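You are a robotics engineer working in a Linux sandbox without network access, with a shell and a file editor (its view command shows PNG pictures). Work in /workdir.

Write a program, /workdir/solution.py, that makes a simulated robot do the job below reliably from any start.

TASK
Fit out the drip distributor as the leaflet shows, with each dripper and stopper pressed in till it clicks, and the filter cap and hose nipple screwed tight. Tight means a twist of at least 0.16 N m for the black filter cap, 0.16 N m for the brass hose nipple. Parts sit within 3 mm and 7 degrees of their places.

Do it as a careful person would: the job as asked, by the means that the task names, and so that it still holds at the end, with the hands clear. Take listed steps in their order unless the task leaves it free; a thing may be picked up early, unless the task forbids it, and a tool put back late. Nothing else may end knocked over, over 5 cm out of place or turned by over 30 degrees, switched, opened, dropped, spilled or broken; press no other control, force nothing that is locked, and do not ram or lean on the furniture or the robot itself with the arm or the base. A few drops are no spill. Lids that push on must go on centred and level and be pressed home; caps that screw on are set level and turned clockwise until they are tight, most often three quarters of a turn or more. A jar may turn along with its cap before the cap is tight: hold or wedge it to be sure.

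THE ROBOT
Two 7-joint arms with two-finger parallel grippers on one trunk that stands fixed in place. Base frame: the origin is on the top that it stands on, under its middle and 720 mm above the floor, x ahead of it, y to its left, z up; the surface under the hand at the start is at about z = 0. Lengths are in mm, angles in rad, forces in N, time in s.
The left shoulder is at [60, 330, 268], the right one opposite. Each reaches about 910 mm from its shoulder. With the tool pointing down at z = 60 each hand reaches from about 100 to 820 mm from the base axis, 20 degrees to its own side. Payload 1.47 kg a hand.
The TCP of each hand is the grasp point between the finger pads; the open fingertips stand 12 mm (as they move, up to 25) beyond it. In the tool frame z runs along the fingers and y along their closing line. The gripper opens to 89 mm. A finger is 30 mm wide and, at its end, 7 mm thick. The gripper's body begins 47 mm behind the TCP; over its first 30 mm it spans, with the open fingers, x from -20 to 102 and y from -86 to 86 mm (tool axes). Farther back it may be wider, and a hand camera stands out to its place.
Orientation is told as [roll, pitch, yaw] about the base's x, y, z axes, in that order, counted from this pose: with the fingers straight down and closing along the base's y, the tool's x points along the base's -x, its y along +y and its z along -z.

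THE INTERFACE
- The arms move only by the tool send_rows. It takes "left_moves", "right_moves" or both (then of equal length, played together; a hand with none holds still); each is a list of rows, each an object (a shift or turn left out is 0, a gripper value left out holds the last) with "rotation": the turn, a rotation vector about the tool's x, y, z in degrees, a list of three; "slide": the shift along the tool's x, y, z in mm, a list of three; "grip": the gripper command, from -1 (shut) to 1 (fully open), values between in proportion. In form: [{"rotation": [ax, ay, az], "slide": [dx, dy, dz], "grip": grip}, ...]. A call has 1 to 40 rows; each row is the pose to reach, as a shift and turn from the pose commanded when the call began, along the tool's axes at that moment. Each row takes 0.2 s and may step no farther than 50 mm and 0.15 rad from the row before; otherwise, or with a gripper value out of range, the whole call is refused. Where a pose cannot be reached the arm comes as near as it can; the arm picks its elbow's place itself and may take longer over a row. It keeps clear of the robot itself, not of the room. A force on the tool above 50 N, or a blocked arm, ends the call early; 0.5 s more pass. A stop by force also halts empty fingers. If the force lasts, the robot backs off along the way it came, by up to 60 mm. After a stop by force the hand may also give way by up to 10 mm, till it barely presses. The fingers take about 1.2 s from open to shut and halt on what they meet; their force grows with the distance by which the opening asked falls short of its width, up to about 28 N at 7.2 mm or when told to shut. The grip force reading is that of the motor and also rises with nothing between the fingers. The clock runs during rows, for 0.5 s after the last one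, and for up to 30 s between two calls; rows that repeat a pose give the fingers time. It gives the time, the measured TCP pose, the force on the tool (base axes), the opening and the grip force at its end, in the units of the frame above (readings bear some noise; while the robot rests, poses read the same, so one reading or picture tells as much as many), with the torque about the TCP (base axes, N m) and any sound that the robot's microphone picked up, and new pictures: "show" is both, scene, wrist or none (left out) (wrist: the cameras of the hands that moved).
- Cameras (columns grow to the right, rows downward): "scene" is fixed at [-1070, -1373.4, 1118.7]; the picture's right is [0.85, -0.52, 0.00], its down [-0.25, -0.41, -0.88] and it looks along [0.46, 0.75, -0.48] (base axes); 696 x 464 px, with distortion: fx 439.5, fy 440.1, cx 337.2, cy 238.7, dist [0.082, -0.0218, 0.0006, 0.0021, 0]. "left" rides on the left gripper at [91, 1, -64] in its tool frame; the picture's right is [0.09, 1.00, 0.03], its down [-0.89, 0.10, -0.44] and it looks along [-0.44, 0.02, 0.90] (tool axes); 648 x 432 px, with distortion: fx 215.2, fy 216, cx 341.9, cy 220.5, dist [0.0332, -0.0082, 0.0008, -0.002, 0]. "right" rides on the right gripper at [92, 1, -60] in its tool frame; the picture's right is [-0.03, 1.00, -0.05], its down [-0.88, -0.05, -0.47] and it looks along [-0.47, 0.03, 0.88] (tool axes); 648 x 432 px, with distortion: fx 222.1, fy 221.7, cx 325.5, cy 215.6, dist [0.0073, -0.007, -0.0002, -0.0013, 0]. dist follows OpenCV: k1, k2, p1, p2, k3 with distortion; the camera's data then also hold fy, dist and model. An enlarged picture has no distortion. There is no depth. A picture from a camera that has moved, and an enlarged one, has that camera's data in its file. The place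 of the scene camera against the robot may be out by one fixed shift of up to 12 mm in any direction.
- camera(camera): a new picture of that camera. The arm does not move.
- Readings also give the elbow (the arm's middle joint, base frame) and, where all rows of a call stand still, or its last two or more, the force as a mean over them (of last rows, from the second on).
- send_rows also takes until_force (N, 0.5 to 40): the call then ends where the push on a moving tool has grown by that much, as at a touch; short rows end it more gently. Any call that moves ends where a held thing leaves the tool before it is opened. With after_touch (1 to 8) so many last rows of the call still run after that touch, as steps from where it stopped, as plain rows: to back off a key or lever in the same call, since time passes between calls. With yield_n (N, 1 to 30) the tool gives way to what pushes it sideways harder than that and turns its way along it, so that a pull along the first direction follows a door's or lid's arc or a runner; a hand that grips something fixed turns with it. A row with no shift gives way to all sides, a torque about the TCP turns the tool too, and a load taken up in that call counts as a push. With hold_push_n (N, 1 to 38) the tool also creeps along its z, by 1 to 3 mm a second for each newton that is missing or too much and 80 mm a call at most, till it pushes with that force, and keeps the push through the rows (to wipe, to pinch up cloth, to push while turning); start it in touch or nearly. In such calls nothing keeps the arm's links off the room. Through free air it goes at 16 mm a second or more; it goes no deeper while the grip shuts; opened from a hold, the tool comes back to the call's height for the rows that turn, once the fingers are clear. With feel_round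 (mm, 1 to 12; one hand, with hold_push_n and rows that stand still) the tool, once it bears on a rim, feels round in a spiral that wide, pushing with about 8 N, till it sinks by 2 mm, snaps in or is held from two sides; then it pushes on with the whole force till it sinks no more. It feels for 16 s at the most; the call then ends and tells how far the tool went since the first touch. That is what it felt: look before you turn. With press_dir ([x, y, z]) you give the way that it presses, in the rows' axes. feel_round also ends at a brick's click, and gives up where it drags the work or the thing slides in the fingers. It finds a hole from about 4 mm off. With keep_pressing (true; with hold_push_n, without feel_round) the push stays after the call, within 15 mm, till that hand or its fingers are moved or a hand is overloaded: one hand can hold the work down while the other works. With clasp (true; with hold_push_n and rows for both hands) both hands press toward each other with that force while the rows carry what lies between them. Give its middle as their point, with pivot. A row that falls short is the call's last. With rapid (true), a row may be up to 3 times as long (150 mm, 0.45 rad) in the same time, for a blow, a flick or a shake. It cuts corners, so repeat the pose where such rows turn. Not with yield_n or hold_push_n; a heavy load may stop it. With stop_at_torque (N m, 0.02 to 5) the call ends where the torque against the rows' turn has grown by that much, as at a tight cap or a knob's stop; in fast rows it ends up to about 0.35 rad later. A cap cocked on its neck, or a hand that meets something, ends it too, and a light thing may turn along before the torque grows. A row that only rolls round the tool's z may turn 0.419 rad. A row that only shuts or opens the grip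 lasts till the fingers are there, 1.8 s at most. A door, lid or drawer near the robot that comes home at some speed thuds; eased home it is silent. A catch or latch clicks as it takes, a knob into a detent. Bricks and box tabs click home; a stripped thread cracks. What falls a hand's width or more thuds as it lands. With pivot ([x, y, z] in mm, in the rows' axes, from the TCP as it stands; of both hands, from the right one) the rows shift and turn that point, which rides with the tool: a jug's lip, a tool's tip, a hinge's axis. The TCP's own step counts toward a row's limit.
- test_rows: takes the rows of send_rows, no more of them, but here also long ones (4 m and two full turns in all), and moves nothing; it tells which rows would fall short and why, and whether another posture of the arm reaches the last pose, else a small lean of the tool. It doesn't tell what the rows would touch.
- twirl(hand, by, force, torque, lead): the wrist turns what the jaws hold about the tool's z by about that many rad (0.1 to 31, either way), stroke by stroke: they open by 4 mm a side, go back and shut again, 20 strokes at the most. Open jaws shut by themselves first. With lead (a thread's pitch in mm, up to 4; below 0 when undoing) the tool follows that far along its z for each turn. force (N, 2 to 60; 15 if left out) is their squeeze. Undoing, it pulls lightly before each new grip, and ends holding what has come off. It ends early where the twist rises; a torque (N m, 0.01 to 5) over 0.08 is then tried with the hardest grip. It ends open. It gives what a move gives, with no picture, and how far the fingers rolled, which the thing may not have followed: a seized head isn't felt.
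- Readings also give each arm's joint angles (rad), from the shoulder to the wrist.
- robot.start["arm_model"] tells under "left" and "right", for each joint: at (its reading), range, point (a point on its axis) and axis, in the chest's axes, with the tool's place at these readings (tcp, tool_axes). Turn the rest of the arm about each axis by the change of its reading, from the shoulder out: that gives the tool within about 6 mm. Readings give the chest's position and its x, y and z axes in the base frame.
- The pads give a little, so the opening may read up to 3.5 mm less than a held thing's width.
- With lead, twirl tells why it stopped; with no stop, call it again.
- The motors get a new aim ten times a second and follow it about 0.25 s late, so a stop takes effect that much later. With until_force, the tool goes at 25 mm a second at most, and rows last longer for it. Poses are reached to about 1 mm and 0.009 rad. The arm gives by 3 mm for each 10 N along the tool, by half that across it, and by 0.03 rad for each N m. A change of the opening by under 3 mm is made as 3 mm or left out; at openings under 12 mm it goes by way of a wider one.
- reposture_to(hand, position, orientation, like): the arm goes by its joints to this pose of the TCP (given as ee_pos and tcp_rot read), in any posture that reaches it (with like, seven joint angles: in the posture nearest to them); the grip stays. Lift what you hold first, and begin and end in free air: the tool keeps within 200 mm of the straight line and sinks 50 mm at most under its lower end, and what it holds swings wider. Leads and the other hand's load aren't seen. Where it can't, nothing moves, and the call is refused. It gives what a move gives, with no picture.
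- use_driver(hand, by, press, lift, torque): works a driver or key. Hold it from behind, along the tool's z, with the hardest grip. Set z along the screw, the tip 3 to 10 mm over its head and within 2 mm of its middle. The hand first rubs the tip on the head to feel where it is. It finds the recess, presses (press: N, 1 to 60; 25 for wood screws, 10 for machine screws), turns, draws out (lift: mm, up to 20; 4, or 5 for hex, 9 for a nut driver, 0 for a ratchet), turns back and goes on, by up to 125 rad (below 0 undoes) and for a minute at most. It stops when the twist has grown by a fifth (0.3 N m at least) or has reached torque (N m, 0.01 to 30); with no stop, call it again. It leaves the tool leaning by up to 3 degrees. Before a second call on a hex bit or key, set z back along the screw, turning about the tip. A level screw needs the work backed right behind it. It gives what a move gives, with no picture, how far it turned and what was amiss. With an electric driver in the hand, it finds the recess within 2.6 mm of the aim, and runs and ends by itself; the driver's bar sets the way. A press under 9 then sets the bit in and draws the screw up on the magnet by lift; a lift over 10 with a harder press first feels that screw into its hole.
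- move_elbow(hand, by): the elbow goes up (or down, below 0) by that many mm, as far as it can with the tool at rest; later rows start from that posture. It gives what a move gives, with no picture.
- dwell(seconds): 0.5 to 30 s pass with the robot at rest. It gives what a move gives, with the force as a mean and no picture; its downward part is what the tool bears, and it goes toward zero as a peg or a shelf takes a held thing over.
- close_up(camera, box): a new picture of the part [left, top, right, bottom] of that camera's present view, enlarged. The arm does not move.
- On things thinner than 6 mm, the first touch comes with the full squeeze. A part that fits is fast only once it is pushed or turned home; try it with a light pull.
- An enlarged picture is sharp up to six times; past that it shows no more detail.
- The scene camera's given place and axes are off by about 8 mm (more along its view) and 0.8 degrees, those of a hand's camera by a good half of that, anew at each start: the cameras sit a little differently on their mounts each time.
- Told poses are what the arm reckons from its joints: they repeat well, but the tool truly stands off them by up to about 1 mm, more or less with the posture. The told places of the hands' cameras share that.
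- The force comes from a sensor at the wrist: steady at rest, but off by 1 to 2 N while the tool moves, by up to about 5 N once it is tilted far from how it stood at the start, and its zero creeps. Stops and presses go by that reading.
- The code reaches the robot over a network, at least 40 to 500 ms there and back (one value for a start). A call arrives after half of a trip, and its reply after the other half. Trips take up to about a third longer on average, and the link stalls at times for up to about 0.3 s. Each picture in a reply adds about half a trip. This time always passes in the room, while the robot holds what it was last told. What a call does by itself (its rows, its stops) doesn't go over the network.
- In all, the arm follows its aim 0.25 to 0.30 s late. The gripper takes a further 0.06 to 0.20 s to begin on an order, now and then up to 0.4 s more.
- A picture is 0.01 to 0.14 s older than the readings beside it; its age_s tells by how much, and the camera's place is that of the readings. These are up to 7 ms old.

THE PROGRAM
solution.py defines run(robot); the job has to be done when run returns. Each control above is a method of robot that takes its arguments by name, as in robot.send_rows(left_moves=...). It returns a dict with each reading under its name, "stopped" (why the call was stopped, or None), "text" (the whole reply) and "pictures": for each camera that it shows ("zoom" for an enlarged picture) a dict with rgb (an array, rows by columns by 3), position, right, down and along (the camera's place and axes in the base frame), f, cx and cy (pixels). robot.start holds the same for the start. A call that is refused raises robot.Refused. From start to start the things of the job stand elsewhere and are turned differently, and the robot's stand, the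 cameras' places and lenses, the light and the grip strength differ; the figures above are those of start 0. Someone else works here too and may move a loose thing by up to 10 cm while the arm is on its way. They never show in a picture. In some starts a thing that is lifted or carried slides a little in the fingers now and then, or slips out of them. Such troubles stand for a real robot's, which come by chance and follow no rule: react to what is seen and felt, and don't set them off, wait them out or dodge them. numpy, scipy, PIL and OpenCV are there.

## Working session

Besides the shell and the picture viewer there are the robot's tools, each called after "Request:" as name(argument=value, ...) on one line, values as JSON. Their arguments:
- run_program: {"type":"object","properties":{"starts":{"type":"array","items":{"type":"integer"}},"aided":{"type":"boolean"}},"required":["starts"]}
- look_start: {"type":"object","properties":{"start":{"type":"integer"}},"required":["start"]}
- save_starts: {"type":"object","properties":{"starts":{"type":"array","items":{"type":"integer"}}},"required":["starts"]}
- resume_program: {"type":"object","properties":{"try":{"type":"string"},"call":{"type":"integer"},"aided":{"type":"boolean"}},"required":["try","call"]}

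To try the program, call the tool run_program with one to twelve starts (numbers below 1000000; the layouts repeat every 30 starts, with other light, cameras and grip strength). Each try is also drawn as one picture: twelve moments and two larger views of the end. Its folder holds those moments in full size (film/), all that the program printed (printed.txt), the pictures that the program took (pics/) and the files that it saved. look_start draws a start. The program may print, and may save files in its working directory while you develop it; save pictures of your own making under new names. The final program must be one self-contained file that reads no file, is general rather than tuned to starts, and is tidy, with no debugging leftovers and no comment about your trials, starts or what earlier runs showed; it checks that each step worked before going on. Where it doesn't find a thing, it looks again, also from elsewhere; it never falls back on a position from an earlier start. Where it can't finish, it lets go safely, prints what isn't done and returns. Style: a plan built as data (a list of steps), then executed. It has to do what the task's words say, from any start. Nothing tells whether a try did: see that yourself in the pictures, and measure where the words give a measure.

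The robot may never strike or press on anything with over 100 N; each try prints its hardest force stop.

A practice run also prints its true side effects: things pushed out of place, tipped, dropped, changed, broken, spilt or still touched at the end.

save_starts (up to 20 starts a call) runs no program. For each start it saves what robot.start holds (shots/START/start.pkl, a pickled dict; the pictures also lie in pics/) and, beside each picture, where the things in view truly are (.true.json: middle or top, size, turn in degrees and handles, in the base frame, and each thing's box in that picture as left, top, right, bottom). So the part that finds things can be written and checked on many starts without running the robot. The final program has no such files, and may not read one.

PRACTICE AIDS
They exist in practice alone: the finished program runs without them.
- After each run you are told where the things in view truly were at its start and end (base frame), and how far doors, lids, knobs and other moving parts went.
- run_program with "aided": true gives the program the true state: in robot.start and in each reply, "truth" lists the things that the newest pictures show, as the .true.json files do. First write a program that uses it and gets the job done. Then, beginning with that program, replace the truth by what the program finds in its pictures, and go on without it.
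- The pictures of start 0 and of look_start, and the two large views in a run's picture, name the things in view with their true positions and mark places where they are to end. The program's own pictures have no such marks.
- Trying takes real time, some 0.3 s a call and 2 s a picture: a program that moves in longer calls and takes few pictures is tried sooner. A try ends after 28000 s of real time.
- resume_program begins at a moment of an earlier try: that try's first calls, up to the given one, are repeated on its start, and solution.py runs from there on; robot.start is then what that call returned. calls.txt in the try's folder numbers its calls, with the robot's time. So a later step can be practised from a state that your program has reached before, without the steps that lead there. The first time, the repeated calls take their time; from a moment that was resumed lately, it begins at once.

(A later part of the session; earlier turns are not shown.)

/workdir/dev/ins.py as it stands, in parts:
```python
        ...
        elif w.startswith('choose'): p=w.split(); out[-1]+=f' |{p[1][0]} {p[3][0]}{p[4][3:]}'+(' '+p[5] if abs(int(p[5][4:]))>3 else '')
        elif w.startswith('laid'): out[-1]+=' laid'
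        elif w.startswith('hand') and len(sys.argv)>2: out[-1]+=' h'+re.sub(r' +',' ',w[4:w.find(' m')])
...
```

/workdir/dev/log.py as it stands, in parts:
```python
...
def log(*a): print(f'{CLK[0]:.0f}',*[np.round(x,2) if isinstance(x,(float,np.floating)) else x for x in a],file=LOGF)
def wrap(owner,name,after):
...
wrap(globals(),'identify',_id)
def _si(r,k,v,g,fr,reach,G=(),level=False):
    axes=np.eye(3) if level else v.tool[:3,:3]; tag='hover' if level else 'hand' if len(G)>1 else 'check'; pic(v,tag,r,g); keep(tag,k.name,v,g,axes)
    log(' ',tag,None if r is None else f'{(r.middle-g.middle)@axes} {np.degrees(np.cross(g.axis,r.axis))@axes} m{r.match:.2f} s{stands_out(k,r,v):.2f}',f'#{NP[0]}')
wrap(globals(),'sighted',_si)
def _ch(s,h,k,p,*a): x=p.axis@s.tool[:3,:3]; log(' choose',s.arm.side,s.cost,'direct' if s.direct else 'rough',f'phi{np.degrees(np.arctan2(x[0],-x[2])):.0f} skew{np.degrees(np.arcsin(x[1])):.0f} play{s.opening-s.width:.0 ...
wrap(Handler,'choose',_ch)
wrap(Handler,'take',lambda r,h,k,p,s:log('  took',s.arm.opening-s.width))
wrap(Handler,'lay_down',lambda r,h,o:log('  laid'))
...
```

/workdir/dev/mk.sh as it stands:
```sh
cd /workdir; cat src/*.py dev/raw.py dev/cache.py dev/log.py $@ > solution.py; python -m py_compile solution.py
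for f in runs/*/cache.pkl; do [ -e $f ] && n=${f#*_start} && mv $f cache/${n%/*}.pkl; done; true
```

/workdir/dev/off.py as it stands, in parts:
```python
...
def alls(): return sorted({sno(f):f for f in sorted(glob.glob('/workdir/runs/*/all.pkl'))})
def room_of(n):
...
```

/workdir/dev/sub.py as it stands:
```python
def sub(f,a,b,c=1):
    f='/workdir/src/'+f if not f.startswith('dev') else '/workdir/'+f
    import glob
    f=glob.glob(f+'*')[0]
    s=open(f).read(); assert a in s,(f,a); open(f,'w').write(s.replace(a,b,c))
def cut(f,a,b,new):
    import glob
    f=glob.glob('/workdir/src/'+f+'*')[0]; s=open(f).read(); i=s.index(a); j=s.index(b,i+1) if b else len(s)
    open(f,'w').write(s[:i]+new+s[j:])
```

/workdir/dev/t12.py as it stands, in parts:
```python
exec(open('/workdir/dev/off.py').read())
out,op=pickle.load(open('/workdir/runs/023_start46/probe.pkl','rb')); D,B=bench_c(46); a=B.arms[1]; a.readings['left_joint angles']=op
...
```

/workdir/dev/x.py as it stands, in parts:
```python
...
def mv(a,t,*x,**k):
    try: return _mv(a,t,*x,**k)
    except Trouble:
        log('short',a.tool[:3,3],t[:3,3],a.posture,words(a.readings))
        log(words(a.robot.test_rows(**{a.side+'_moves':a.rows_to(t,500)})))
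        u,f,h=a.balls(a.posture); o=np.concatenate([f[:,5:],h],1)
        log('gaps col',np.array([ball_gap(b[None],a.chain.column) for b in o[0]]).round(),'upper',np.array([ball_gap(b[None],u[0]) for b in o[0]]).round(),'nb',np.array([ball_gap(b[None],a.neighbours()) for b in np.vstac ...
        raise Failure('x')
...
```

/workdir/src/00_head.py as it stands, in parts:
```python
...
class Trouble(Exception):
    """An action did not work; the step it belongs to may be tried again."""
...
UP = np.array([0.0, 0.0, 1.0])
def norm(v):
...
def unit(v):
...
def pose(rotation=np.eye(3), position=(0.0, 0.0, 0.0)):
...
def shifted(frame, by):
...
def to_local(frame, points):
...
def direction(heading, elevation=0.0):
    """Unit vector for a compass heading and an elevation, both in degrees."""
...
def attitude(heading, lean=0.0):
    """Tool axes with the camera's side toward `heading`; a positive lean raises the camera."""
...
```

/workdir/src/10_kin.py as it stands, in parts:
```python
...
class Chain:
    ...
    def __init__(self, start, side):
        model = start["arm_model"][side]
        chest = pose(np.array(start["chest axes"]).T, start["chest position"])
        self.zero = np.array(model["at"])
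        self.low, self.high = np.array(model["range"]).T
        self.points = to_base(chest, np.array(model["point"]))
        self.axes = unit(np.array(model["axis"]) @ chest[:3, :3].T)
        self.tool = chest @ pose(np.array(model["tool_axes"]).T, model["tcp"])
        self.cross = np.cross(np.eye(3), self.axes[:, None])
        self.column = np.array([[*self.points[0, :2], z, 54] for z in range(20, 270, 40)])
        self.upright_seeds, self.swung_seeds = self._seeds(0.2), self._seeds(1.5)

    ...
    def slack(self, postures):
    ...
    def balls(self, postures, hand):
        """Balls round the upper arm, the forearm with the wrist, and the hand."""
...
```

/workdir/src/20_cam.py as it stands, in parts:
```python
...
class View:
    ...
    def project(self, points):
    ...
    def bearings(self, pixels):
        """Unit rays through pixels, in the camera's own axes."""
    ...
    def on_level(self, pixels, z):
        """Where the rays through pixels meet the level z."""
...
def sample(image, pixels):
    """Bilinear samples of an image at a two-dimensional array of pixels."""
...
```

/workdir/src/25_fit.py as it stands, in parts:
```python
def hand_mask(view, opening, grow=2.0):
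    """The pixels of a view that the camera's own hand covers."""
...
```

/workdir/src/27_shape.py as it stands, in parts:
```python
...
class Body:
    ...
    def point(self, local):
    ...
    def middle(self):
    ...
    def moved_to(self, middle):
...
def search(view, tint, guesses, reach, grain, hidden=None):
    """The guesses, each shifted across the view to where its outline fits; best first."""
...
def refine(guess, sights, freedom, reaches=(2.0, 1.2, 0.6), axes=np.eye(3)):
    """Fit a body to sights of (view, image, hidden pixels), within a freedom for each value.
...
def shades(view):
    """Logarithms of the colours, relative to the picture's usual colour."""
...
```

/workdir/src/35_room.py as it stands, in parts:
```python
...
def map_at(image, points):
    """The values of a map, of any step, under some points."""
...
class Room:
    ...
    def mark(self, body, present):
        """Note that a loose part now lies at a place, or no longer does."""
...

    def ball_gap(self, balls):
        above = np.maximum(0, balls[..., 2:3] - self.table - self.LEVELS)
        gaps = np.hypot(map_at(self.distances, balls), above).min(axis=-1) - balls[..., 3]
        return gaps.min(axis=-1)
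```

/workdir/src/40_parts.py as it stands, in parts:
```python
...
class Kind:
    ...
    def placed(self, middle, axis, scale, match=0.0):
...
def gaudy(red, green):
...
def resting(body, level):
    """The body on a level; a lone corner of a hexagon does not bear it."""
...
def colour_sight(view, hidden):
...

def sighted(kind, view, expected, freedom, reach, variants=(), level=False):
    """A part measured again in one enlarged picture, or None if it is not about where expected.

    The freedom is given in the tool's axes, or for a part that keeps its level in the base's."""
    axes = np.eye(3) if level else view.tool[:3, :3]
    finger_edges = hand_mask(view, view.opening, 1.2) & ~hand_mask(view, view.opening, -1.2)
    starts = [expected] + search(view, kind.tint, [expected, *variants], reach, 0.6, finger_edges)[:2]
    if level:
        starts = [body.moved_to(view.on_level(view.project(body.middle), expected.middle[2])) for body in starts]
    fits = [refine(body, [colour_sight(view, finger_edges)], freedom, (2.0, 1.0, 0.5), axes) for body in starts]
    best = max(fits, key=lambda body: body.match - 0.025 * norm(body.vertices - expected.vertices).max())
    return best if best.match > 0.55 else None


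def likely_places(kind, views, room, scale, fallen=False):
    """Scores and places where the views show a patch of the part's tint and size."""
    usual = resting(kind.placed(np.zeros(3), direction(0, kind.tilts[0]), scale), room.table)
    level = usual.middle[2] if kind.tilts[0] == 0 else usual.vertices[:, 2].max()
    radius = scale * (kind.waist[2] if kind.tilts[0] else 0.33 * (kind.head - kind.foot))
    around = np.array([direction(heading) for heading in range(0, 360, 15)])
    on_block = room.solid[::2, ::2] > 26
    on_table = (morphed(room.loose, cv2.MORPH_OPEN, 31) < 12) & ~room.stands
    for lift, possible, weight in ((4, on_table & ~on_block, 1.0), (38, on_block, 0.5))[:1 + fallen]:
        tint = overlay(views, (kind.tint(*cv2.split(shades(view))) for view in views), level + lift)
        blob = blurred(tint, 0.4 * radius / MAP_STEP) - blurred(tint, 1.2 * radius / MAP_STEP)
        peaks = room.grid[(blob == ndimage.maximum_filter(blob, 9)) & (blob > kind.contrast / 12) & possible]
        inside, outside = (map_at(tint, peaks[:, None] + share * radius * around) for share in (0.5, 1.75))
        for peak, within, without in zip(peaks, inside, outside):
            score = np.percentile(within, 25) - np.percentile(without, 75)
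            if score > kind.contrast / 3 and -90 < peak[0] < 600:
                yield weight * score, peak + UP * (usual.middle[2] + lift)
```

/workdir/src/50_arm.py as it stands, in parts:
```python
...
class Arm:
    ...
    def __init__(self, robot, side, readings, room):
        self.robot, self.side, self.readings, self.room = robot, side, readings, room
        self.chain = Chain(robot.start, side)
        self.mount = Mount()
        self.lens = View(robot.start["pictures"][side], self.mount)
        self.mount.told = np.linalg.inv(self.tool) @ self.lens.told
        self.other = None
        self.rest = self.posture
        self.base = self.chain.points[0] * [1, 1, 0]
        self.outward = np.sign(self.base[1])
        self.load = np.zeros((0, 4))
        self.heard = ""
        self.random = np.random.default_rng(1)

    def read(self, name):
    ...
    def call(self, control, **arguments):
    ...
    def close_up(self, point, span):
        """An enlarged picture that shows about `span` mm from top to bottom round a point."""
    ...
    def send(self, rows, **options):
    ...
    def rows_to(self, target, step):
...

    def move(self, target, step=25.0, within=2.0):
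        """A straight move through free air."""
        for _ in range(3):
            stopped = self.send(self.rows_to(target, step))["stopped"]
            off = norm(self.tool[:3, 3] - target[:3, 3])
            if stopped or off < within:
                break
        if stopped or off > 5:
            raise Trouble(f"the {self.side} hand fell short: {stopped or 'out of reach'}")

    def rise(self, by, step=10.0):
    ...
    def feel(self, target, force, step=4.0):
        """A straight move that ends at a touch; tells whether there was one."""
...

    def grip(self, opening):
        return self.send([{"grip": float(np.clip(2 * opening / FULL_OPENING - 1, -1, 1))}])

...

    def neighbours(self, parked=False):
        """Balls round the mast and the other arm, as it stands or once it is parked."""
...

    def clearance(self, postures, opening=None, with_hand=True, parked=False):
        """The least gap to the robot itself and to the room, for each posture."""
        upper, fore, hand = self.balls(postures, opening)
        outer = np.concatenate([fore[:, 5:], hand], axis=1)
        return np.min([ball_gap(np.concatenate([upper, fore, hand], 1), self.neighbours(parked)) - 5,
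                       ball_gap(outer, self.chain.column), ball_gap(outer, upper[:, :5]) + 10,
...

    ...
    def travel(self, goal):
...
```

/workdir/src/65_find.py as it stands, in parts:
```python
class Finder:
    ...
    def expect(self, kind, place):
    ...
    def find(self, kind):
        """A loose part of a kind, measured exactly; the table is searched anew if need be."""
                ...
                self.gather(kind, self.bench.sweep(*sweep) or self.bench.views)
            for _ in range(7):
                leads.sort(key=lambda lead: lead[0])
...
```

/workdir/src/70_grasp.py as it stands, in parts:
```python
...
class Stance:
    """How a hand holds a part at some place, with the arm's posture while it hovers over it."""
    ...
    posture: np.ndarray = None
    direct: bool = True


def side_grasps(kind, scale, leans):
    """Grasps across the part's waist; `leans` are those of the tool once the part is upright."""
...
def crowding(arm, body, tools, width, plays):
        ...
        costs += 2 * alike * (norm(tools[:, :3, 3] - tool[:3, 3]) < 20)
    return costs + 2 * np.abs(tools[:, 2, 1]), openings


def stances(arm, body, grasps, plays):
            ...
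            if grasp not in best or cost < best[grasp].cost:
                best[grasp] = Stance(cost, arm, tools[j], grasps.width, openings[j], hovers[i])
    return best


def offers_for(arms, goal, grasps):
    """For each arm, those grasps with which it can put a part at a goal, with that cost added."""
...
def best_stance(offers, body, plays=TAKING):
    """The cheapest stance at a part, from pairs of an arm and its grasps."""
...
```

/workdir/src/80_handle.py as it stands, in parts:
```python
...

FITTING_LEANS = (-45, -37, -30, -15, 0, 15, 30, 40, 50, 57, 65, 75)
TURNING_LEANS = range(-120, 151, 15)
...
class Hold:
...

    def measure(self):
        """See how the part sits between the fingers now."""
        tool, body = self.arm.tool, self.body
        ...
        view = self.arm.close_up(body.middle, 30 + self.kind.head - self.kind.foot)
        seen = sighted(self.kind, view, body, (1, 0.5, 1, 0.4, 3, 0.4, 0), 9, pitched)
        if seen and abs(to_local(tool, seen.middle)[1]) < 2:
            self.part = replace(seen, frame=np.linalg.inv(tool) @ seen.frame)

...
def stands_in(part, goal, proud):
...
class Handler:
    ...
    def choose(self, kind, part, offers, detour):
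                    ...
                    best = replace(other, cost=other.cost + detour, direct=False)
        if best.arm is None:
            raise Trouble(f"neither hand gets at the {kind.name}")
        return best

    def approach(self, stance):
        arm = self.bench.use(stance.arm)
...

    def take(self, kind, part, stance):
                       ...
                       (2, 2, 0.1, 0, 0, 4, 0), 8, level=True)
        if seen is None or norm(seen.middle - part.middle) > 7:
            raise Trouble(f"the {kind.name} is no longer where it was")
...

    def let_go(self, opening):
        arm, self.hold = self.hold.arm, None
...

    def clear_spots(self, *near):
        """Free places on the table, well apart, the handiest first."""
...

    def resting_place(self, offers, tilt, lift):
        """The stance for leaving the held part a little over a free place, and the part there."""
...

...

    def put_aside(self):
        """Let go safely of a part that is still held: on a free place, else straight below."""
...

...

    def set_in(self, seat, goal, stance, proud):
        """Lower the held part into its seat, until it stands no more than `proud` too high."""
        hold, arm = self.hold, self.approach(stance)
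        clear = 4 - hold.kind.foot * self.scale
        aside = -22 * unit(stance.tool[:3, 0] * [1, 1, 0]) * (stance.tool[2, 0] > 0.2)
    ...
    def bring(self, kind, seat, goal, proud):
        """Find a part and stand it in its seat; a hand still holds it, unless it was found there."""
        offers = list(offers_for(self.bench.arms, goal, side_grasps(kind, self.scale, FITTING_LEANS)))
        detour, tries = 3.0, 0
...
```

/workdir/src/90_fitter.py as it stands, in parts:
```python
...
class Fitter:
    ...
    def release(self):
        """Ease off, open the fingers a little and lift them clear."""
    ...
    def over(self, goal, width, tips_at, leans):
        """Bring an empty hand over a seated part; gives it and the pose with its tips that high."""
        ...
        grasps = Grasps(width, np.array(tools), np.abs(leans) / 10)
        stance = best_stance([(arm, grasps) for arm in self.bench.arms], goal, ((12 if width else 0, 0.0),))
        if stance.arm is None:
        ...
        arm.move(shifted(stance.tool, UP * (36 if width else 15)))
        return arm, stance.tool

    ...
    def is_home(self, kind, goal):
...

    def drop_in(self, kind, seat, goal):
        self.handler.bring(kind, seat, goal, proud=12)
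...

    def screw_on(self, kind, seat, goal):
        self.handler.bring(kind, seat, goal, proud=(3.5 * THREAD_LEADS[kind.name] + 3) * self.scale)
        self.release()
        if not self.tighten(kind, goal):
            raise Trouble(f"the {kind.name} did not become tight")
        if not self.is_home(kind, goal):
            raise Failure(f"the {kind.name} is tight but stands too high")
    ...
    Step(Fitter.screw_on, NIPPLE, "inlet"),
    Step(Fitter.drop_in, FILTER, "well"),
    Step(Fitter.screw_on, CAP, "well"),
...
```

```bash
cd /workdir; grep -n -A12 "^class Seat" src/27_shape.py | tail -9; grep -n -A5 "^SEATS" src/27_shape.py; cat src/00_head.py > solution.py; cat >> solution.py <<'E'
def words(r): return [l[:100] for l in r['text'].split('\n') if not l.startswith(('left','right_','chest','clock'))]
def run(robot):
    L=[robot.start]
    def show(t,r): L.append(r); print(t,r.get('clock'),r['left_ee_pos'],np.round(r['left_tcp_rot'],3),r['left_contact_force'],r['left_torque'],words(r))
    def R(): return Rotation.from_euler('xyz',L[-1]['left_tcp_rot']).as_matrix()@attitude(180)
    for i in range(3):
        d=-R()[2]; piv=(np.array([285.9,468,60])-L[-1]['left_ee_pos'])@R()
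        show('tw',robot.send_rows(left_moves=[{'rotation':(d*a).tolist()} for a in (8,0,-8,0)*3],hold_push_n=5,press_dir=d.tolist(),pivot=piv.tolist()))
E
```

```text
155-    top: float
156-    bore: float
157-    wall: float
158-
159-    def rim(self, radius):
160-        return lathe((self.top, radius), at=(self.x, self.y))
161-
162-
163-SEATS = {f"{row} port {number}": Seat(x, 115.0 - 46 * number, 51.6, 4.0, 7.8)
163:SEATS = {f"{row} port {number}": Seat(x, 115.0 - 46 * number, 51.6, 4.0, 7.8)
164-         for row, x in (("back", 23.0), ("front", -23.0)) for number in (1, 2, 3, 4)}
165:SEATS["well"] = Seat(15.2, 132.0, 62.6, 12.6, 17.0)
166:SEATS["inlet"] = Seat(-30.7, 164.9, 48.6, 8.15, 13.0)
167-BORES = tuple(seat.rim(seat.bore) for seat in SEATS.values())
168-HOUSING = (slab((-50.5, 41), (-92, 96), 40), slab((-50.5, 41), (96, 184), 28),
169-           slab((-64, 55), (-107, 201), 12.5), lathe((51, 21), at=(15.2, 132.0)),
170-           *(seat.rim(seat.wall) for seat in SEATS.values()))
171-RACK_HOLES = tuple(lathe((17, 4.9), at=(x, y)) for x in (-66, -22, 22, 66) for y in (-23, 23))
```

Request:
resume_program(try="021_start32", call=94)

```text
start 32: the program ran to its end; ended at 263 s after 3 calls; force stops 0; side effects: dh filter is still touched; picture: runs/026_start32/film.png
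truly, at the start (base frame, mm): mesh filter middle [448.0, 392.0, 24.0], turned -163.0 degrees; red dripper middle [504.0, 170.0, 7.0], turned 26.0 degrees; green dripper middle [57.0, 198.0, 7.0], turned -27.0 degrees; white stopper middle [327.0, 205.0, 5.0], turned -58.0 degrees; red dripper middle [61.0, 125.0, 7.0], turned 171.0 degrees; blue dripper middle [377.0, 165.0, 7.0], turned -162.0 degrees; white stopper middle [429.0, 203.0, 5.0], turned 127.0 degrees; red dripper middle [381.0, 212.0, 7.0], turned 41.0 degrees; blue dripper middle [190.0, 214.0, 7.0], turned 103.0 degrees; black filter cap middle [136.0, 587.0, 16.0], turned -69.0 degrees; brass hose nipple middle [400.0, 455.0, 9.0], turned -15.0 degrees; pump piston leaflet middle [519.0, -93.0, 130.0], turned -92.0 degrees; red valve disc middle [355.0, 30.0, 2.0], turned -57.0 degrees; black piston nut middle [374.0, -124.0, 5.0], turned -133.0 degrees; new leather middle [364.0, -196.0, 3.0], turned -58.0 degrees; brass spreader middle [174.0, 10.0, 8.0], turned -130.0 degrees
truly, at the end (base frame, mm): mesh filter middle [286.0, 467.0, 58.0], turned -139.0 degrees; red dripper middle [504.0, 170.0, 7.0], turned 26.0 degrees; green dripper middle [57.0, 198.0, 7.0], turned -27.0 degrees; white stopper middle [327.0, 205.0, 5.0], turned -58.0 degrees; red dripper middle [61.0, 125.0, 7.0], turned 171.0 degrees; blue dripper middle [377.0, 165.0, 7.0], turned -162.0 degrees; white stopper middle [429.0, 203.0, 5.0], turned 127.0 degrees; red dripper middle [381.0, 212.0, 7.0], turned 41.0 degrees; blue dripper middle [190.0, 214.0, 7.0], turned 103.0 degrees; black filter cap middle [136.0, 587.0, 16.0], turned -69.0 degrees; brass hose nipple middle [241.0, 501.0, 55.0], turned -149.0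 degrees; steel hoop middle [400.0, 735.0, 5.0], turned -65.0 degrees; drip distributor leaflet middle [624.0, 508.0, 130.0], turned -86.0 degrees; pressing plate middle [263.0, 807.0, 50.0], turned -136.0 degrees; wire guard middle [486.0, -434.0, 48.0], turned 178.0 degrees; short wall middle [487.0, -406.0, 48.0], turned 178.0 degrees
tw 256.3 [282.2, 464.4, 105.2] [-0.019 -0.26  -2.606] [-1.6, -0.5, 4.8] [0.05, 0.0, 0.04] []
tw 259.4 [282.4, 464.2, 99.2] [-0.024 -0.264 -2.606] [-1.9, 0.1, 3.9] [0.06, 0.01, 0.1] []
tw 262.6 [282.4, 463.9, 94.2] [-0.021 -0.264 -2.607] [-2.5, 0.8, 3.7] [0.09, -0.04, 0.11] []
```

```bash
cd /workdir; grep -n -A7 "^def shades" src/*.py | cut -d- -f3-; sed -n '/^def search/,/^class Seat/p' src/27_shape.py | head -75; cat > dev/t13.py <<'E'
exec(open('/workdir/dev/off.py').read())
for n in alls():
    D,R=room_of(n); T=[t for t in D['truth'] if t['name']=='black filter cap']
    if not T: continue
    c=np.array(T[0]['centre']); s=D['d'][1]; o=[]
    v=min(D['views'],key=lambda v:norm(v.pose[:2,3]-c[:2])); o.append(sample(shades(v),v.project((c+UP*19)[None]))[0])
    for tint in (CAP.tint,lambda r,g,b:np.minimum(b,g+.15)-1.4*r-gaudy(r,g),lambda r,g,b:np.minimum(b,g+.1)-1.4*np.maximum(r,g-.1)-2*np.maximum(0,b-g-.3)-gaudy(r,g)):
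        L=sorted(likely_places(replace(CAP,tint=tint),D['views'],R,s),key=lambda l:-l[0])
        k=[i for i,l in enumerate(L) if norm(l[1][:2]-c[:2])<15]; o.append((k[:1],round(float(L[k[0]][0]),2) if k else None,[round(float(l[0]),2) for i,l in enumerate(L) if i not in k][:2]))
    print(n,*o)
E
python dev/t13.py
```

```text
src/27_shape.py:138:def shades(view):
    """Logarithms of the colours, relative to the picture's usual colour."""
    logs = np.log(blurred(view.rgb, 0.8) + 12)
    return logs - np.median(logs[::4, ::4].reshape(-1, 3), axis=0)


def darkness(red, green, blue):
    return -(red + green + blue) / 3
def search(view, tint, guesses, reach, grain, hidden=None):
    """The guesses, each shifted across the view to where its outline fits; best first."""
    density = view.pixels_per_mm(guesses[0].middle)
    shrink = min(1.0, 1.2 / (grain * density))
    reach, colours = int(reach * density * shrink) + 1, shades(view)
    falls = slopes(*(cv2.resize(image, None, fx=shrink, fy=shrink, interpolation=cv2.INTER_AREA)
                     for image in (tint(*cv2.split(colours)), colours)))
    if hidden is not None:
        falls *= cv2.resize(np.float32(~hidden), falls.shape[1::-1])[..., None]
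    falls = np.pad(falls, ((reach, reach + 2), (reach, reach + 2), (0, 0)))
    found = []
    for guess in guesses:
        marks = guess.outline(view, hidden)
        if len(marks.pixels) < 12:
            continue
        spots = np.round((marks.pixels + 0.5) * shrink - 0.5).astype(int)
        (left, top), (right, bottom) = spots.min(axis=0), spots.max(axis=0) + 1
        stencil = np.zeros((bottom - top, right - left, 4), np.float32)
        np.add.at(stencil, (spots[:, 1] - top, spots[:, 0] - left),
                  np.hstack([marks.normals, doubled(marks.normals)]) / (2 * len(spots)))
        window = falls[top:bottom + 2 * reach, left:right + 2 * reach]
        _, score, _, shift = cv2.minMaxLoc(cv2.matchTemplate(window, stencil, cv2.TM_CCORR))
        pixel = view.project(guess.middle) + (np.array(shift) - reach) / shrink
        ray = view.bearings(pixel)
        middle = to_base(view.pose, ray * to_local(view.pose, guess.middle)[2] / ray[2])
        found.append(replace(guess.moved_to(middle), match=score))
    return sorted(found, key=lambda body: -body.match)


def refine(guess, sights, freedom, reaches=(2.0, 1.2, 0.6), axes=np.eye(3)):
    """Fit a body to sights of (view, image, hidden pixels), within a freedom for each value.

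    Each view may also drift a little, since the arm does not know its pose exactly."""
    spread = np.diag(freedom)[np.array(freedom) > 0] @ block_diag(axes.T, axes.T, 1)

    def unpack(values):
        drifts = values[len(spread):].reshape(-1, 3)
        return guess.changed(values[:len(spread)] @ spread), 0.3 * (drifts - drifts.mean(axis=0))

    def misfits(values):
        body, drifts = unpack(values)
        vertices = body.vertices
        return [(marks, marks.misfit(vertices + drifts[i]), density) for i, marks, density in edges]

    def residuals(values):
        return np.concatenate([values] + [
            marks.strength * softened(misfit / density, reach / 4) * 60 / np.sqrt(len(misfit))
            for marks, misfit, density in misfits(values)])

    values = np.zeros(len(spread) + 3 * max(1, len(sights)))
    for reach in reaches:
        (body, drifts), edges = unpack(values), []
        for i, (view, image, hidden) in enumerate(sights):
            marks = body.moved_to(body.middle + drifts[i]).outline(view, hidden)
            density = view.pixels_per_mm(body.middle)
            if len(marks.pixels) >= 10:
                edges.append((i, marks.snap(image, max(3, round(reach * density))), density))
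        if not edges:
            return replace(guess, match=0.0)
        values = minimise(residuals, values)
    return replace(unpack(values)[0], match=np.mean([
        np.mean((np.abs(misfit) < 0.8 + 0.2 * density) & (marks.strength > 0.25))
        for marks, misfit, density in misfits(values)]))


def shades(view):
    """Logarithms of the colours, relative to the picture's usual colour."""
    logs = np.log(blurred(view.rgb, 0.8) + 12)
    return logs - np.median(logs[::4, ::4].reshape(-1, 3), axis=0)


def darkness(red, green, blue):
    return -(red + green + blue) / 3

Traceback (most recent call last):
  File "/workdir/dev/t13.py", line 6, in <module>
    v=min(D['views'],key=lambda v:norm(v.pose[:2,3]-c[:2])); o.append(sample(shades(v),v.project((c+UP*19)[None]))[0])
                                                                      ~~~~~~^^^^^^^^^^^^^^^^^^^^^^^^^^^^^^^^^^^^^^
  File "/tmp/sol_11637.py", line 315, in sample
    return cv2.remap(image, pixels.astype(np.float32), None, cv2.INTER_LINEAR,
           ~~~~~~~~~^^^^^^^^^^^^^^^^^^^^^^^^^^^^^^^^^^^^^^^^^^^^^^^^^^^^^^^^^^
cv2.error: OpenCV(4.12.0) /io/opencv/modules/imgproc/src/imgwarp.cpp:1821: error: (-215:Assertion failed) ((map1.type() == CV_32FC2 || map1.type() == CV_16SC2) && map2.empty()) || (map1.type() == CV_32FC1 && map2.type() == CV_32FC1) in function 'remap'
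```

```bash
cd /workdir; sed -i 's/(c+UP\*19)\[None\]))\[0\]/(c+UP*19)[None,None]))[0,0]/' dev/t13.py; python dev/t13.py; sed -n '/^class View/,/^def level_grid/p' src/20_cam.py | head -62
```

```text
30 [-0.35 -0.29 -0.18] ([1], 0.3, [0.35, 0.29]) ([1], 0.3, [0.35, 0.29]) ([1], 0.3, [0.34, 0.28])
32 [-0.45 -0.39 -0.27] ([1], 0.34, [0.35, 0.25]) ([1], 0.34, [0.35, 0.23]) ([1], 0.32, [0.34, 0.24])
34 [-0.34 -0.32 -0.16] ([3], 0.31, [0.6, 0.46]) ([2], 0.3, [0.37, 0.37]) ([0], 0.26, [0.26, 0.22])
36 [-0.52 -0.49 -0.36] ([1], 0.4, [0.56, 0.34]) ([1], 0.4, [0.5, 0.34]) ([1], 0.38, [0.45, 0.34])
39 [-0.4  -0.33 -0.25] ([5], 0.22, [0.6, 0.48]) ([5], 0.22, [0.6, 0.42]) ([5], 0.22, [0.6, 0.32])
42 [-0.25 -0.22 -0.12] ([6], 0.19, [0.29, 0.26]) ([6], 0.19, [0.26, 0.25]) ([4], 0.19, [0.26, 0.21])
46 [-0.53 -0.49 -0.35] ([4], 0.28, [0.54, 0.45]) ([3], 0.28, [0.5, 0.45]) ([3], 0.22, [0.44, 0.43])
55 [-0.3  -0.22 -0.12] ([3], 0.29, [0.45, 0.35]) ([3], 0.29, [0.42, 0.33]) ([2], 0.28, [0.33, 0.31])
class View:
    """One picture of a hand camera, with its lens and its corrected place."""

    def __init__(self, picture, mount, opening=FULL_OPENING, robot=()):
        self.rgb = np.ascontiguousarray(picture["rgb"])
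        self.size = np.array(self.rgb.shape[1::-1])
        axes = np.column_stack([picture[key] for key in ("right", "down", "along")])
        self.told = pose(Rotation.from_matrix(axes).as_matrix(), picture["position"])
        self.focal = np.array([picture["f"], picture.get("fy", picture["f"])])
        self.centre = np.array([picture["cx"], picture["cy"]])
        self.distortion = np.array(picture.get("dist", np.zeros(5)))
        self.mount, self.opening, self.robot = mount, opening, robot

    @property
    def pose(self):
        return self.told @ self.mount.correction

    @property
    def tool(self):
        return self.told @ np.linalg.inv(self.mount.told)

    def _distort(self, flat):
        if not self.distortion.any():
            return flat
        k1, k2, p1, p2, k3 = self.distortion
        x, y = flat[..., 0], flat[..., 1]
        r2 = np.minimum(x * x + y * y, 4.0)
        gain = 1 + r2 * (k1 + r2 * (k2 + r2 * k3))
        return np.stack([x * gain + 2 * p1 * x * y + p2 * (r2 + 2 * x * x),
                         y * gain + 2 * p2 * x * y + p1 * (r2 + 2 * y * y)], axis=-1)

    def project(self, points):
        local = to_local(self.pose, points)
        flat = np.clip(local[..., :2] / np.maximum(local[..., 2:], 1e-3), -5, 5)
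        return self._distort(flat) * self.focal + self.centre

    def bearings(self, pixels):
        """Unit rays through pixels, in the camera's own axes."""
        flat = seen = (np.asarray(pixels, float) - self.centre) / self.focal
        for _ in range(6):
            flat = flat + seen - self._distort(flat)
        return unit(np.concatenate([flat, np.ones_like(flat[..., :1])], axis=-1))

    def on_level(self, pixels, z):
        """Where the rays through pixels meet the level z."""
        eye, rays = self.pose[:3, 3], self.bearings(pixels) @ self.pose[:3, :3].T
        return eye + rays * (z - eye[2]) / np.minimum(rays[..., 2:], -1e-3)

    def shows(self, points, border=0):
        pixels = self.project(points)
        return ((pixels >= border) & (pixels <= self.size - 1 - border)).all(axis=-1)

    def pixels_per_mm(self, point):
        return self.focal[0] / max(to_local(self.pose, point)[2], 1.0)


@dataclass
class Mount:
    """A camera's place on its hand as told, and the correction found for it."""
    told: np.ndarray = None
    correction: np.ndarray = field(default_factory=pose)
```

```bash
cd /workdir; python - <<'E'
exec(open('dev/sub.py').read())
sub('40','''        inside, outside = (map_at(tint, peaks[:, None] + share * radius * around) for share in (0.5, 1.75))
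''','''        inside, outside = (map_at(tint, peaks[:, None] + share * radius * around)
                           for share in (max(0.5, 1 - 5 / radius), 1.75))
''')
E
python dev/t13.py; cat dev/t6.py
```

```text
30 [-0.35 -0.29 -0.18] ([0], 0.28, [0.13, 0.11]) ([0], 0.28, [0.13, 0.11]) ([0], 0.28, [0.13, 0.11])
32 [-0.45 -0.39 -0.27] ([0], 0.32, [0.18, 0.1]) ([0], 0.32, [0.18, 0.1]) ([0], 0.31, [0.18, 0.1])
34 [-0.34 -0.32 -0.16] ([0], 0.28, [0.2, 0.18]) ([0], 0.27, [0.18, 0.1]) ([0], 0.24, [0.16, 0.06])
36 [-0.52 -0.49 -0.36] ([1], 0.36, [0.54, 0.15]) ([1], 0.36, [0.48, 0.15]) ([1], 0.35, [0.45, 0.15])
39 [-0.4  -0.33 -0.25] ([2], 0.18, [0.46, 0.2]) ([2], 0.18, [0.46, 0.2]) ([1], 0.18, [0.46, 0.18])
42 [-0.25 -0.22 -0.12] ([2], 0.11, [0.2, 0.13]) ([2], 0.11, [0.19, 0.13]) ([2], 0.11, [0.13, 0.12])
46 [-0.53 -0.49 -0.35] ([2], 0.23, [0.45, 0.3]) ([2], 0.23, [0.43, 0.3]) ([2], 0.11, [0.38, 0.28])
55 [-0.3  -0.22 -0.12] ([2], 0.21, [0.3, 0.25]) ([2], 0.21, [0.25, 0.22]) ([1], 0.21, [0.25, 0.19])
exec(open('dev/off.py').read())
ST={};FP=[]
def crop(V,p):
    v=min([v for v in V if v.shows(p,30) and unhidden(v)[tuple(v.project(p).astype(int)[::-1])]] or V,key=lambda v:norm(v.pose[:3,3]-p)); return cv2.getRectSubPix(bgr(v,1),(60,60),tuple(v.project(p).tolist()))
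for n in (list(map(int,sys.argv[1:])) or alls()):
    D,R=room_of(n); sc=D['d'][1]; c=D['d'][0][:3,3]; out=[]
    for name,k in KINDS.items():
        P=sorted([(s,p) for s,p in likely_places(k,D['views'],R,sc) if abs(p[1]-c[1])<560],key=lambda x:-x[0])
        T=[np.array(t['centre']) for t,_,_ in D['parts'] if t['name']==name]
        if k in(WHITE,CAP): FP.extend((f'{n} {name[:3]} {s:.2f} '+('T' if min(norm((p-t)[:2]) for t in T)<16 else ''),crop(D['views'],p)) for s,p in P[:6 if k is WHITE else 3])
        out.append(name.split()[0]+':'+','.join(str(next((i for i,(s,p) in enumerate(P) if norm((p-t)[:2])<16),'-')) for t in T))
    print(n,*out)
    for t,Z,W in D['parts']:
        k=KINDS[t['name']]; t0=time.time(); b=identify(k,Z,np.array(t['centre'])+[6,-5,4],sc,D['z'])
        if b is None: print('   MISS',t['name'],t['centre'],t['tilt']); continue
        V=b.vertices; e=b.point([0,0,(k.head+k.foot)/2])-t['centre']; dt=90-elevation_of(b.axis)-t['tilt']
        g=refine(b,[colour_sight(v,None) for v in Z],(4,4,4,15,15,15,5),(.7,.5))
        ST.setdefault(t['name'],[]).append([b.match,max(stands_out(k,b,v) for v in Z),*e,dt,V[:,2].min()-D['z'],g.scale/sc,time.time()-t0])
        if norm(e)>3 or abs(dt)>5 or b.match<.7: print('   ',t['name'],t['centre'],t['tilt'],e,round(dt),round(b.match,2))
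for k,v in ST.items(): print(k[:9],np.min(v,0)[:2],np.mean(v,0),np.std(v,0)[2:7])
tile([f[1] for f in FP],cols=12,W=160,H=130,labels=[f[0] for f in FP])
```

```bash
cd /workdir; python - <<'E'
exec(open('dev/sub.py').read())
sub('40','max(0.5, 1 - 5 / radius)','max(0.5, radius / 28)')
cut('40','def sighted(','def likely_places','''def sighted(kind, view, expected, freedom, reach, variants=(), level=False, screened=False):
    """A part measured again in one enlarged picture, or None if it is not about where expected.

    The freedom is given with z along the line of sight and y along the fingers' closing line,
    or for a part that keeps its level in the base's axes."""
    sight = unit(expected.middle - view.pose[:3, 3])
    across = unit(np.cross(view.tool[:3, 1], sight))
    axes = np.eye(3) if level else np.column_stack([across, np.cross(sight, across), sight])
    hidden = hand_mask(view, view.opening, 1.2) & ~hand_mask(view, view.opening, -1.2) | screened
    starts = [expected] + search(view, kind.tint, [expected, *variants], reach, 0.6, hidden)[:2]
    if level:
        starts = [body.moved_to(view.on_level(view.project(body.middle), expected.middle[2])) for body in starts]
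    fits = [refine(body, [colour_sight(view, hidden)], freedom, (2.0, 1.0, 0.5), axes) for body in starts]
    best = max(fits, key=lambda body: body.match - 0.025 * norm(body.vertices - expected.vertices).max())
    return best if best.match > 0.55 else None


''')
sub('35','''    def ball_gap(self, balls):''','''    def screened(self, view, point):
        """The pixels at which a known solid is nearer to the camera than a point."""
        eye = view.pose[:3, 3]
        pixels = np.dstack(np.meshgrid(*(np.arange(3, size, 6) for size in view.size)))
        rays, hidden = view.bearings(pixels) @ view.pose[:3, :3].T, False
        for distance in norm(point - eye) - np.arange(4, 70, 1.5):
            points = eye + distance * rays
            hidden |= map_at(self.solid, points) > np.maximum(1, points[..., 2] - self.table)
        return cv2.resize(np.float32(hidden), tuple(view.size)) > 0.1

    def ball_gap(self, balls):''')
sub('10','''self.column = np.array([[*self.points[0, :2], z, 54] for z in range(20, 270, 40)])''','''self.column = np.array([[*self.points[0, :2], z, 58 if z < 160 else 54] for z in range(20, 270, 40)])''')
sub('50','''        self.heard = ""
''','''        self.heard = ""
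        self.barred = []  # tool poses that the robot would not take
''')
sub('50','''    def move(self, target, step=25.0''','''    def reaches(self, target):
        """Whether the robot knows a posture for a tool pose that it holds to be clear of itself."""
        rows = {f"{self.side}_moves": self.rows_to(target, 50)[-1:]}
        return "no clear posture" not in self.call("test_rows", **rows)["text"]

    def move(self, target, step=25.0''')
cut('50','    def neighbours(self','    def clearance','''    def neighbours(self, parked=False, margin=0.0):
        """Balls round the mast and the other arm, as it stands or once it is parked."""
        other = self.other.balls(self.other.rest if parked else self.other.posture)
        other = np.vstack([self.other.chain.column] + [balls[0] for balls in other])
        return np.vstack([MAST, other + [0, 0, 0, margin]])

''')
sub('50','ball_gap(np.concatenate([upper, fore, hand], 1), self.neighbours(parked)) - 5','ball_gap(np.concatenate([upper, fore, hand], 1), self.neighbours(parked, 35)) - 5')
sub('65','for _ in range(7):','for _ in range(10):')
sub('70','''    direct: bool = True
''','''    body: Body = None
    direct: bool = True
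''')
sub('70','openings[j], hovers[i])','openings[j], hovers[i], body)')
sub('70','''    return costs + 2 * np.abs(tools[:, 2, 1]), openings''','''    for tool in arm.barred:
        alike = (tools[:, :3, :3] * tool[:3, :3]).sum(axis=(1, 2)) * (norm(tools[:, :3, 3] - tool[:3, 3]) < 30)
        costs += np.where(alike > 2.97, np.inf, 0.7 * (alike > 2.8))
    return costs + 2 * np.abs(tools[:, 2, 1]), openings''')
sub('80','57, 65, 75)','57, 65)')
sub('80','(1, 0.5, 1, 0.4, 3, 0.4, 0)','(1.2, 0.5, 0.15, 0.4, 3, 0.4, 0)')
sub('80','''        if best.arm is None:
            raise Trouble(f"neither hand gets at the {kind.name}")
''','')
cut('80','    def approach(self, stance):','        if seen is None or norm(seen.middle','''    def approach(self, choice, *arguments):
        """Hover over the best stance that a choice gives and the robot agrees to; else None."""
        for _ in range(25):
            stance = choice(*arguments)
            if stance.arm is None:
                break
            arm = self.bench.use(stance.arm)
            if self.hold is None and abs(arm.opening - stance.opening) > 1.5:
                arm.grip(stance.opening)
            arm.barred.append(stance.tool)
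            if arm.reaches(stance.tool) and arm.reaches(shifted(stance.tool, UP * HOVER)):
                arm.travel(stance.posture)
                arm.barred.pop()
                return stance
        return None

    def take(self, kind, stance):
        arm, part = stance.arm, stance.body
        self.room.missed.append(stance.tool)
        arm.move(shifted(stance.tool, UP * 45))
        view = arm.close_up(part.middle, 45 + kind.head - kind.foot)
        seen = sighted(kind, view, part, (2, 2, 0.1, 0, 0, 4, 0), 8, level=True,
                       screened=self.room.screened(view, part.middle))
''')
cut('80','    def resting_place(self','    def put_aside','''    def resting_place(self, offers):
        """The stance for leaving the held part a little over a free place."""
        hold, best = self.hold, Stance(np.inf)
        for lift, tilt in itertools.product((2, 12), (hold.kind.tilts[0], hold.tilt)):
            spots = self.clear_spots(hold.body.middle, self.bench.distributor.frame[:3, 3])
            headings = range(0, 360, 360 if tilt == 90 else 45)
            for (price, spot), heading in itertools.product(itertools.islice(spots, 9), headings):
                if price / 2 + 4.8 < best.cost:
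                    body = hold.kind.placed(spot, direction(heading, tilt), self.scale)
                    stance = best_stance(hold.offers, resting(body, spot[2] + lift), LEAVING)
                    body, cost = resting(body, spot[2]), price / 2 + stance.cost
                    if cost + 3.5 < best.cost:
                        cost += min(20, best_stance(offers, body).cost)
                        best = replace(stance, cost=cost) if cost < best.cost else best
            if best.arm:
                break
        return best

    def lay_down(self, offers):
        """Put the held part on a free place, turned so that it can be taken for its seat."""
        kind, stance = self.hold.kind, self.approach(self.resting_place, offers)
        if stance is None:
            raise Trouble(f"there is no place to lay the {kind.name} down")
        arm, place = stance.arm, resting(stance.body, self.room.table)
        arm.move(shifted(stance.tool, UP * 20))
        arm.feel(shifted(stance.tool, place.middle - stance.body.middle - UP * 4), 3, 2.5)
        self.let_go(arm.opening + 9)
        self.room.mark(place, present=True)
        self.finder.expect(kind, place.middle)
        arm.rise(HOVER)

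''')
cut('80','    def set_in(self','        clear = 4 -','''    def set_in(self, seat, stance, proud):
        """Lower the held part into its seat, until it stands no more than `proud` too high."""
        hold, arm, goal = self.hold, stance.arm, stance.body
''')
cut('80','        offers = list(offers_for(self.bench.arms, goal','            except Trouble:\n                if part:','''        grasps, detour, tries = side_grasps(kind, self.scale, FITTING_LEANS), 3.0, 0
        for _ in range(16):
            offers, part = list(offers_for(self.bench.arms, goal, grasps)), None
            try:
                if self.hold is None:
                    part = self.finder.find(kind)
                    if stands_in(part, goal, proud):
                        return None
                    tries = 2 if self.pick_up(kind, part, offers, detour) else 0
                    part = None
                tries -= 1
                stance = tries >= 0 and self.approach(best_stance, self.hold.offers, goal, LEAVING)
                if stance:
                    return self.set_in(seat, stance, proud)
                self.lay_down(offers)
                detour *= 1.6
''')
sub('80','''    def let_go(self, opening):''','''    def pick_up(self, kind, part, offers, detour):
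        """Take a part; tells whether it is held in a way that is fit for its seat."""
        stance = self.approach(self.choose, kind, part, offers, detour)
        if stance is None:
            raise Trouble(f"neither hand gets at the {kind.name}")
        self.take(kind, stance)
        as_planned = 0.83 < stance.arm.opening / stance.width < 1.1
        if self.hold.square and as_planned:
            self.hold.measure(beyond=4)
        return stance.direct and as_planned

    def let_go(self, opening):''')
sub('80','''    def measure(self):
        """See how the part sits between the fingers now."""''','''    def measure(self, beyond=0.0):
        """See how the part sits between the fingers, and note it if it has moved beyond so far."""''')
sub('80','''        if seen and abs(to_local(tool, seen.middle)[1]) < 2:''','''        if seen and abs(to_local(tool, seen.middle)[1]) < 2 and norm(seen.vertices - body.vertices).max() > beyond:''')
sub('50','''    def grip(self, opening):''','''    def wriggle_down(self, force, axis_point):
        """Bear down while twisting to and fro about an upright axis, until the tool sinks no more."""
        for _ in range(8):
            before = self.tool
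            down = -before[2, :3]
            self.send([{"rotation": (down * angle).tolist()} for angle in (8, 0, -8, 0) * 3],
                      hold_push_n=force, press_dir=down.tolist(), pivot=to_local(before, axis_point).tolist())
            if before[2, 3] - self.tool[2, 3] < 1:
                break

    def grip(self, opening):''')
cut('90','        stance = best_stance([(arm, grasps) for arm','        return arm, stance.tool','''        offers = [(arm, grasps) for arm in self.bench.arms]
        stance = self.handler.approach(best_stance, offers, goal, ((12 if width else 0, 0.0),))
        if stance is None:
            raise Trouble("neither hand gets over the seat")
        arm = stance.arm
        arm.move(shifted(stance.tool, UP * (36 if width else 15)))
''')
cut('90','    def drop_in(self','    def screw_on','''    def straddle(self, kind, goal):
        """Lower open fingers, straight from above, to both sides of a seated part."""
        _, top, radius = kind.waist
        arm, tool = self.over(goal, 2 * radius * self.scale, max(top - 16, 8), (0,))
        arm.feel(tool, 5)
        return arm

    def slide_in(self, kind, seat, goal):
        self.handler.bring(kind, seat, goal, proud=-kind.foot * self.scale - 3.5)
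        if self.handler.hold:
            self.handler.hold.arm.wriggle_down(8, goal.middle)
            if self.handler.hold.body.middle[2] - goal.middle[2] > 18:
                raise Trouble(f"the {kind.name} sticks in its well")
            self.release()
        else:
            arm = self.straddle(kind, goal)
            arm.grip(0)
            arm.wriggle_down(10, goal.middle)
            arm.grip(arm.opening + 8)
            arm.rise(HOVER)
        if not self.is_home(kind, goal):
            raise Trouble(f"the {kind.name} is not down in its well")

    def twirls_tight(self, arm, kind):
        """Turn the part between the fingers for as long as it and the arm will go."""
        for _ in range(7):
            stopped = arm.call("twirl", hand=arm.side, by=6.0, force=20, torque=TIGHTENING,
                               lead=THREAD_LEADS[kind.name] * self.scale)["stopped"] or ""
            twists = [float(twist) for twist in re.findall(r"([\\d.]+) N m", stopped)]
            if "torque asked for" in stopped or max(twists, default=0) >= TIGHT:
                return True
            if "no room" in stopped or arm.chain.slack(arm.posture) < 0.03:
                return False
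        raise Trouble(f"the {kind.name} does not become tight")

    def tighten(self, kind, goal):
        """Screw down a part that stands on its thread, in a new posture whenever a joint runs out."""
        for _ in range(10):
            arm = self.straddle(kind, goal)
            try:
                if self.twirls_tight(arm, kind):
                    return
            finally:
                arm.grip(2 * kind.waist[2] * self.scale + 12)
                arm.rise(HOVER)
        raise Trouble(f"the arm has no room to turn the {kind.name}")

''')
sub('90','''        if not self.tighten(kind, goal):
            raise Trouble(f"the {kind.name} did not become tight")
''','''        self.tighten(kind, goal)
''')
sub('90','Fitter.drop_in','Fitter.slide_in')
sub('dev/log','def _si(r,k,v,g,fr,reach,G=(),level=False):','def _si(r,k,v,g,fr,reach,G=(),level=False,screened=False):')
sub('dev/log',"def _ch(s,h,k,p,*a): x=","def _ch(s,h,k,p,*a):\n    if s.arm: x=")
sub('dev/log',"lambda r,h,k,p,s:log('  took'","lambda r,h,k,s:log('  took'")
open('dev/log.py','a').write('''wrap(Arm,'reaches',lambda r,a,t:r or log('  barred',a.side,t[:3,3]))
wrap(Arm,'wriggle_down',lambda r,a,*x:log('  wriggled',a.tool[:3,3],a.read('contact_force')))
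''')
sub('dev/ins',"        elif w.startswith('laid')","        elif w.startswith('barred'): out[-1]+=' B'\n        elif w.startswith('laid')")
E
grep -n "^class Body\|^class Stance" src/*.py; sh dev/mk.sh
```

```text
src/27_shape.py:15:class Body:
src/70_grasp.py:18:class Stance:
```

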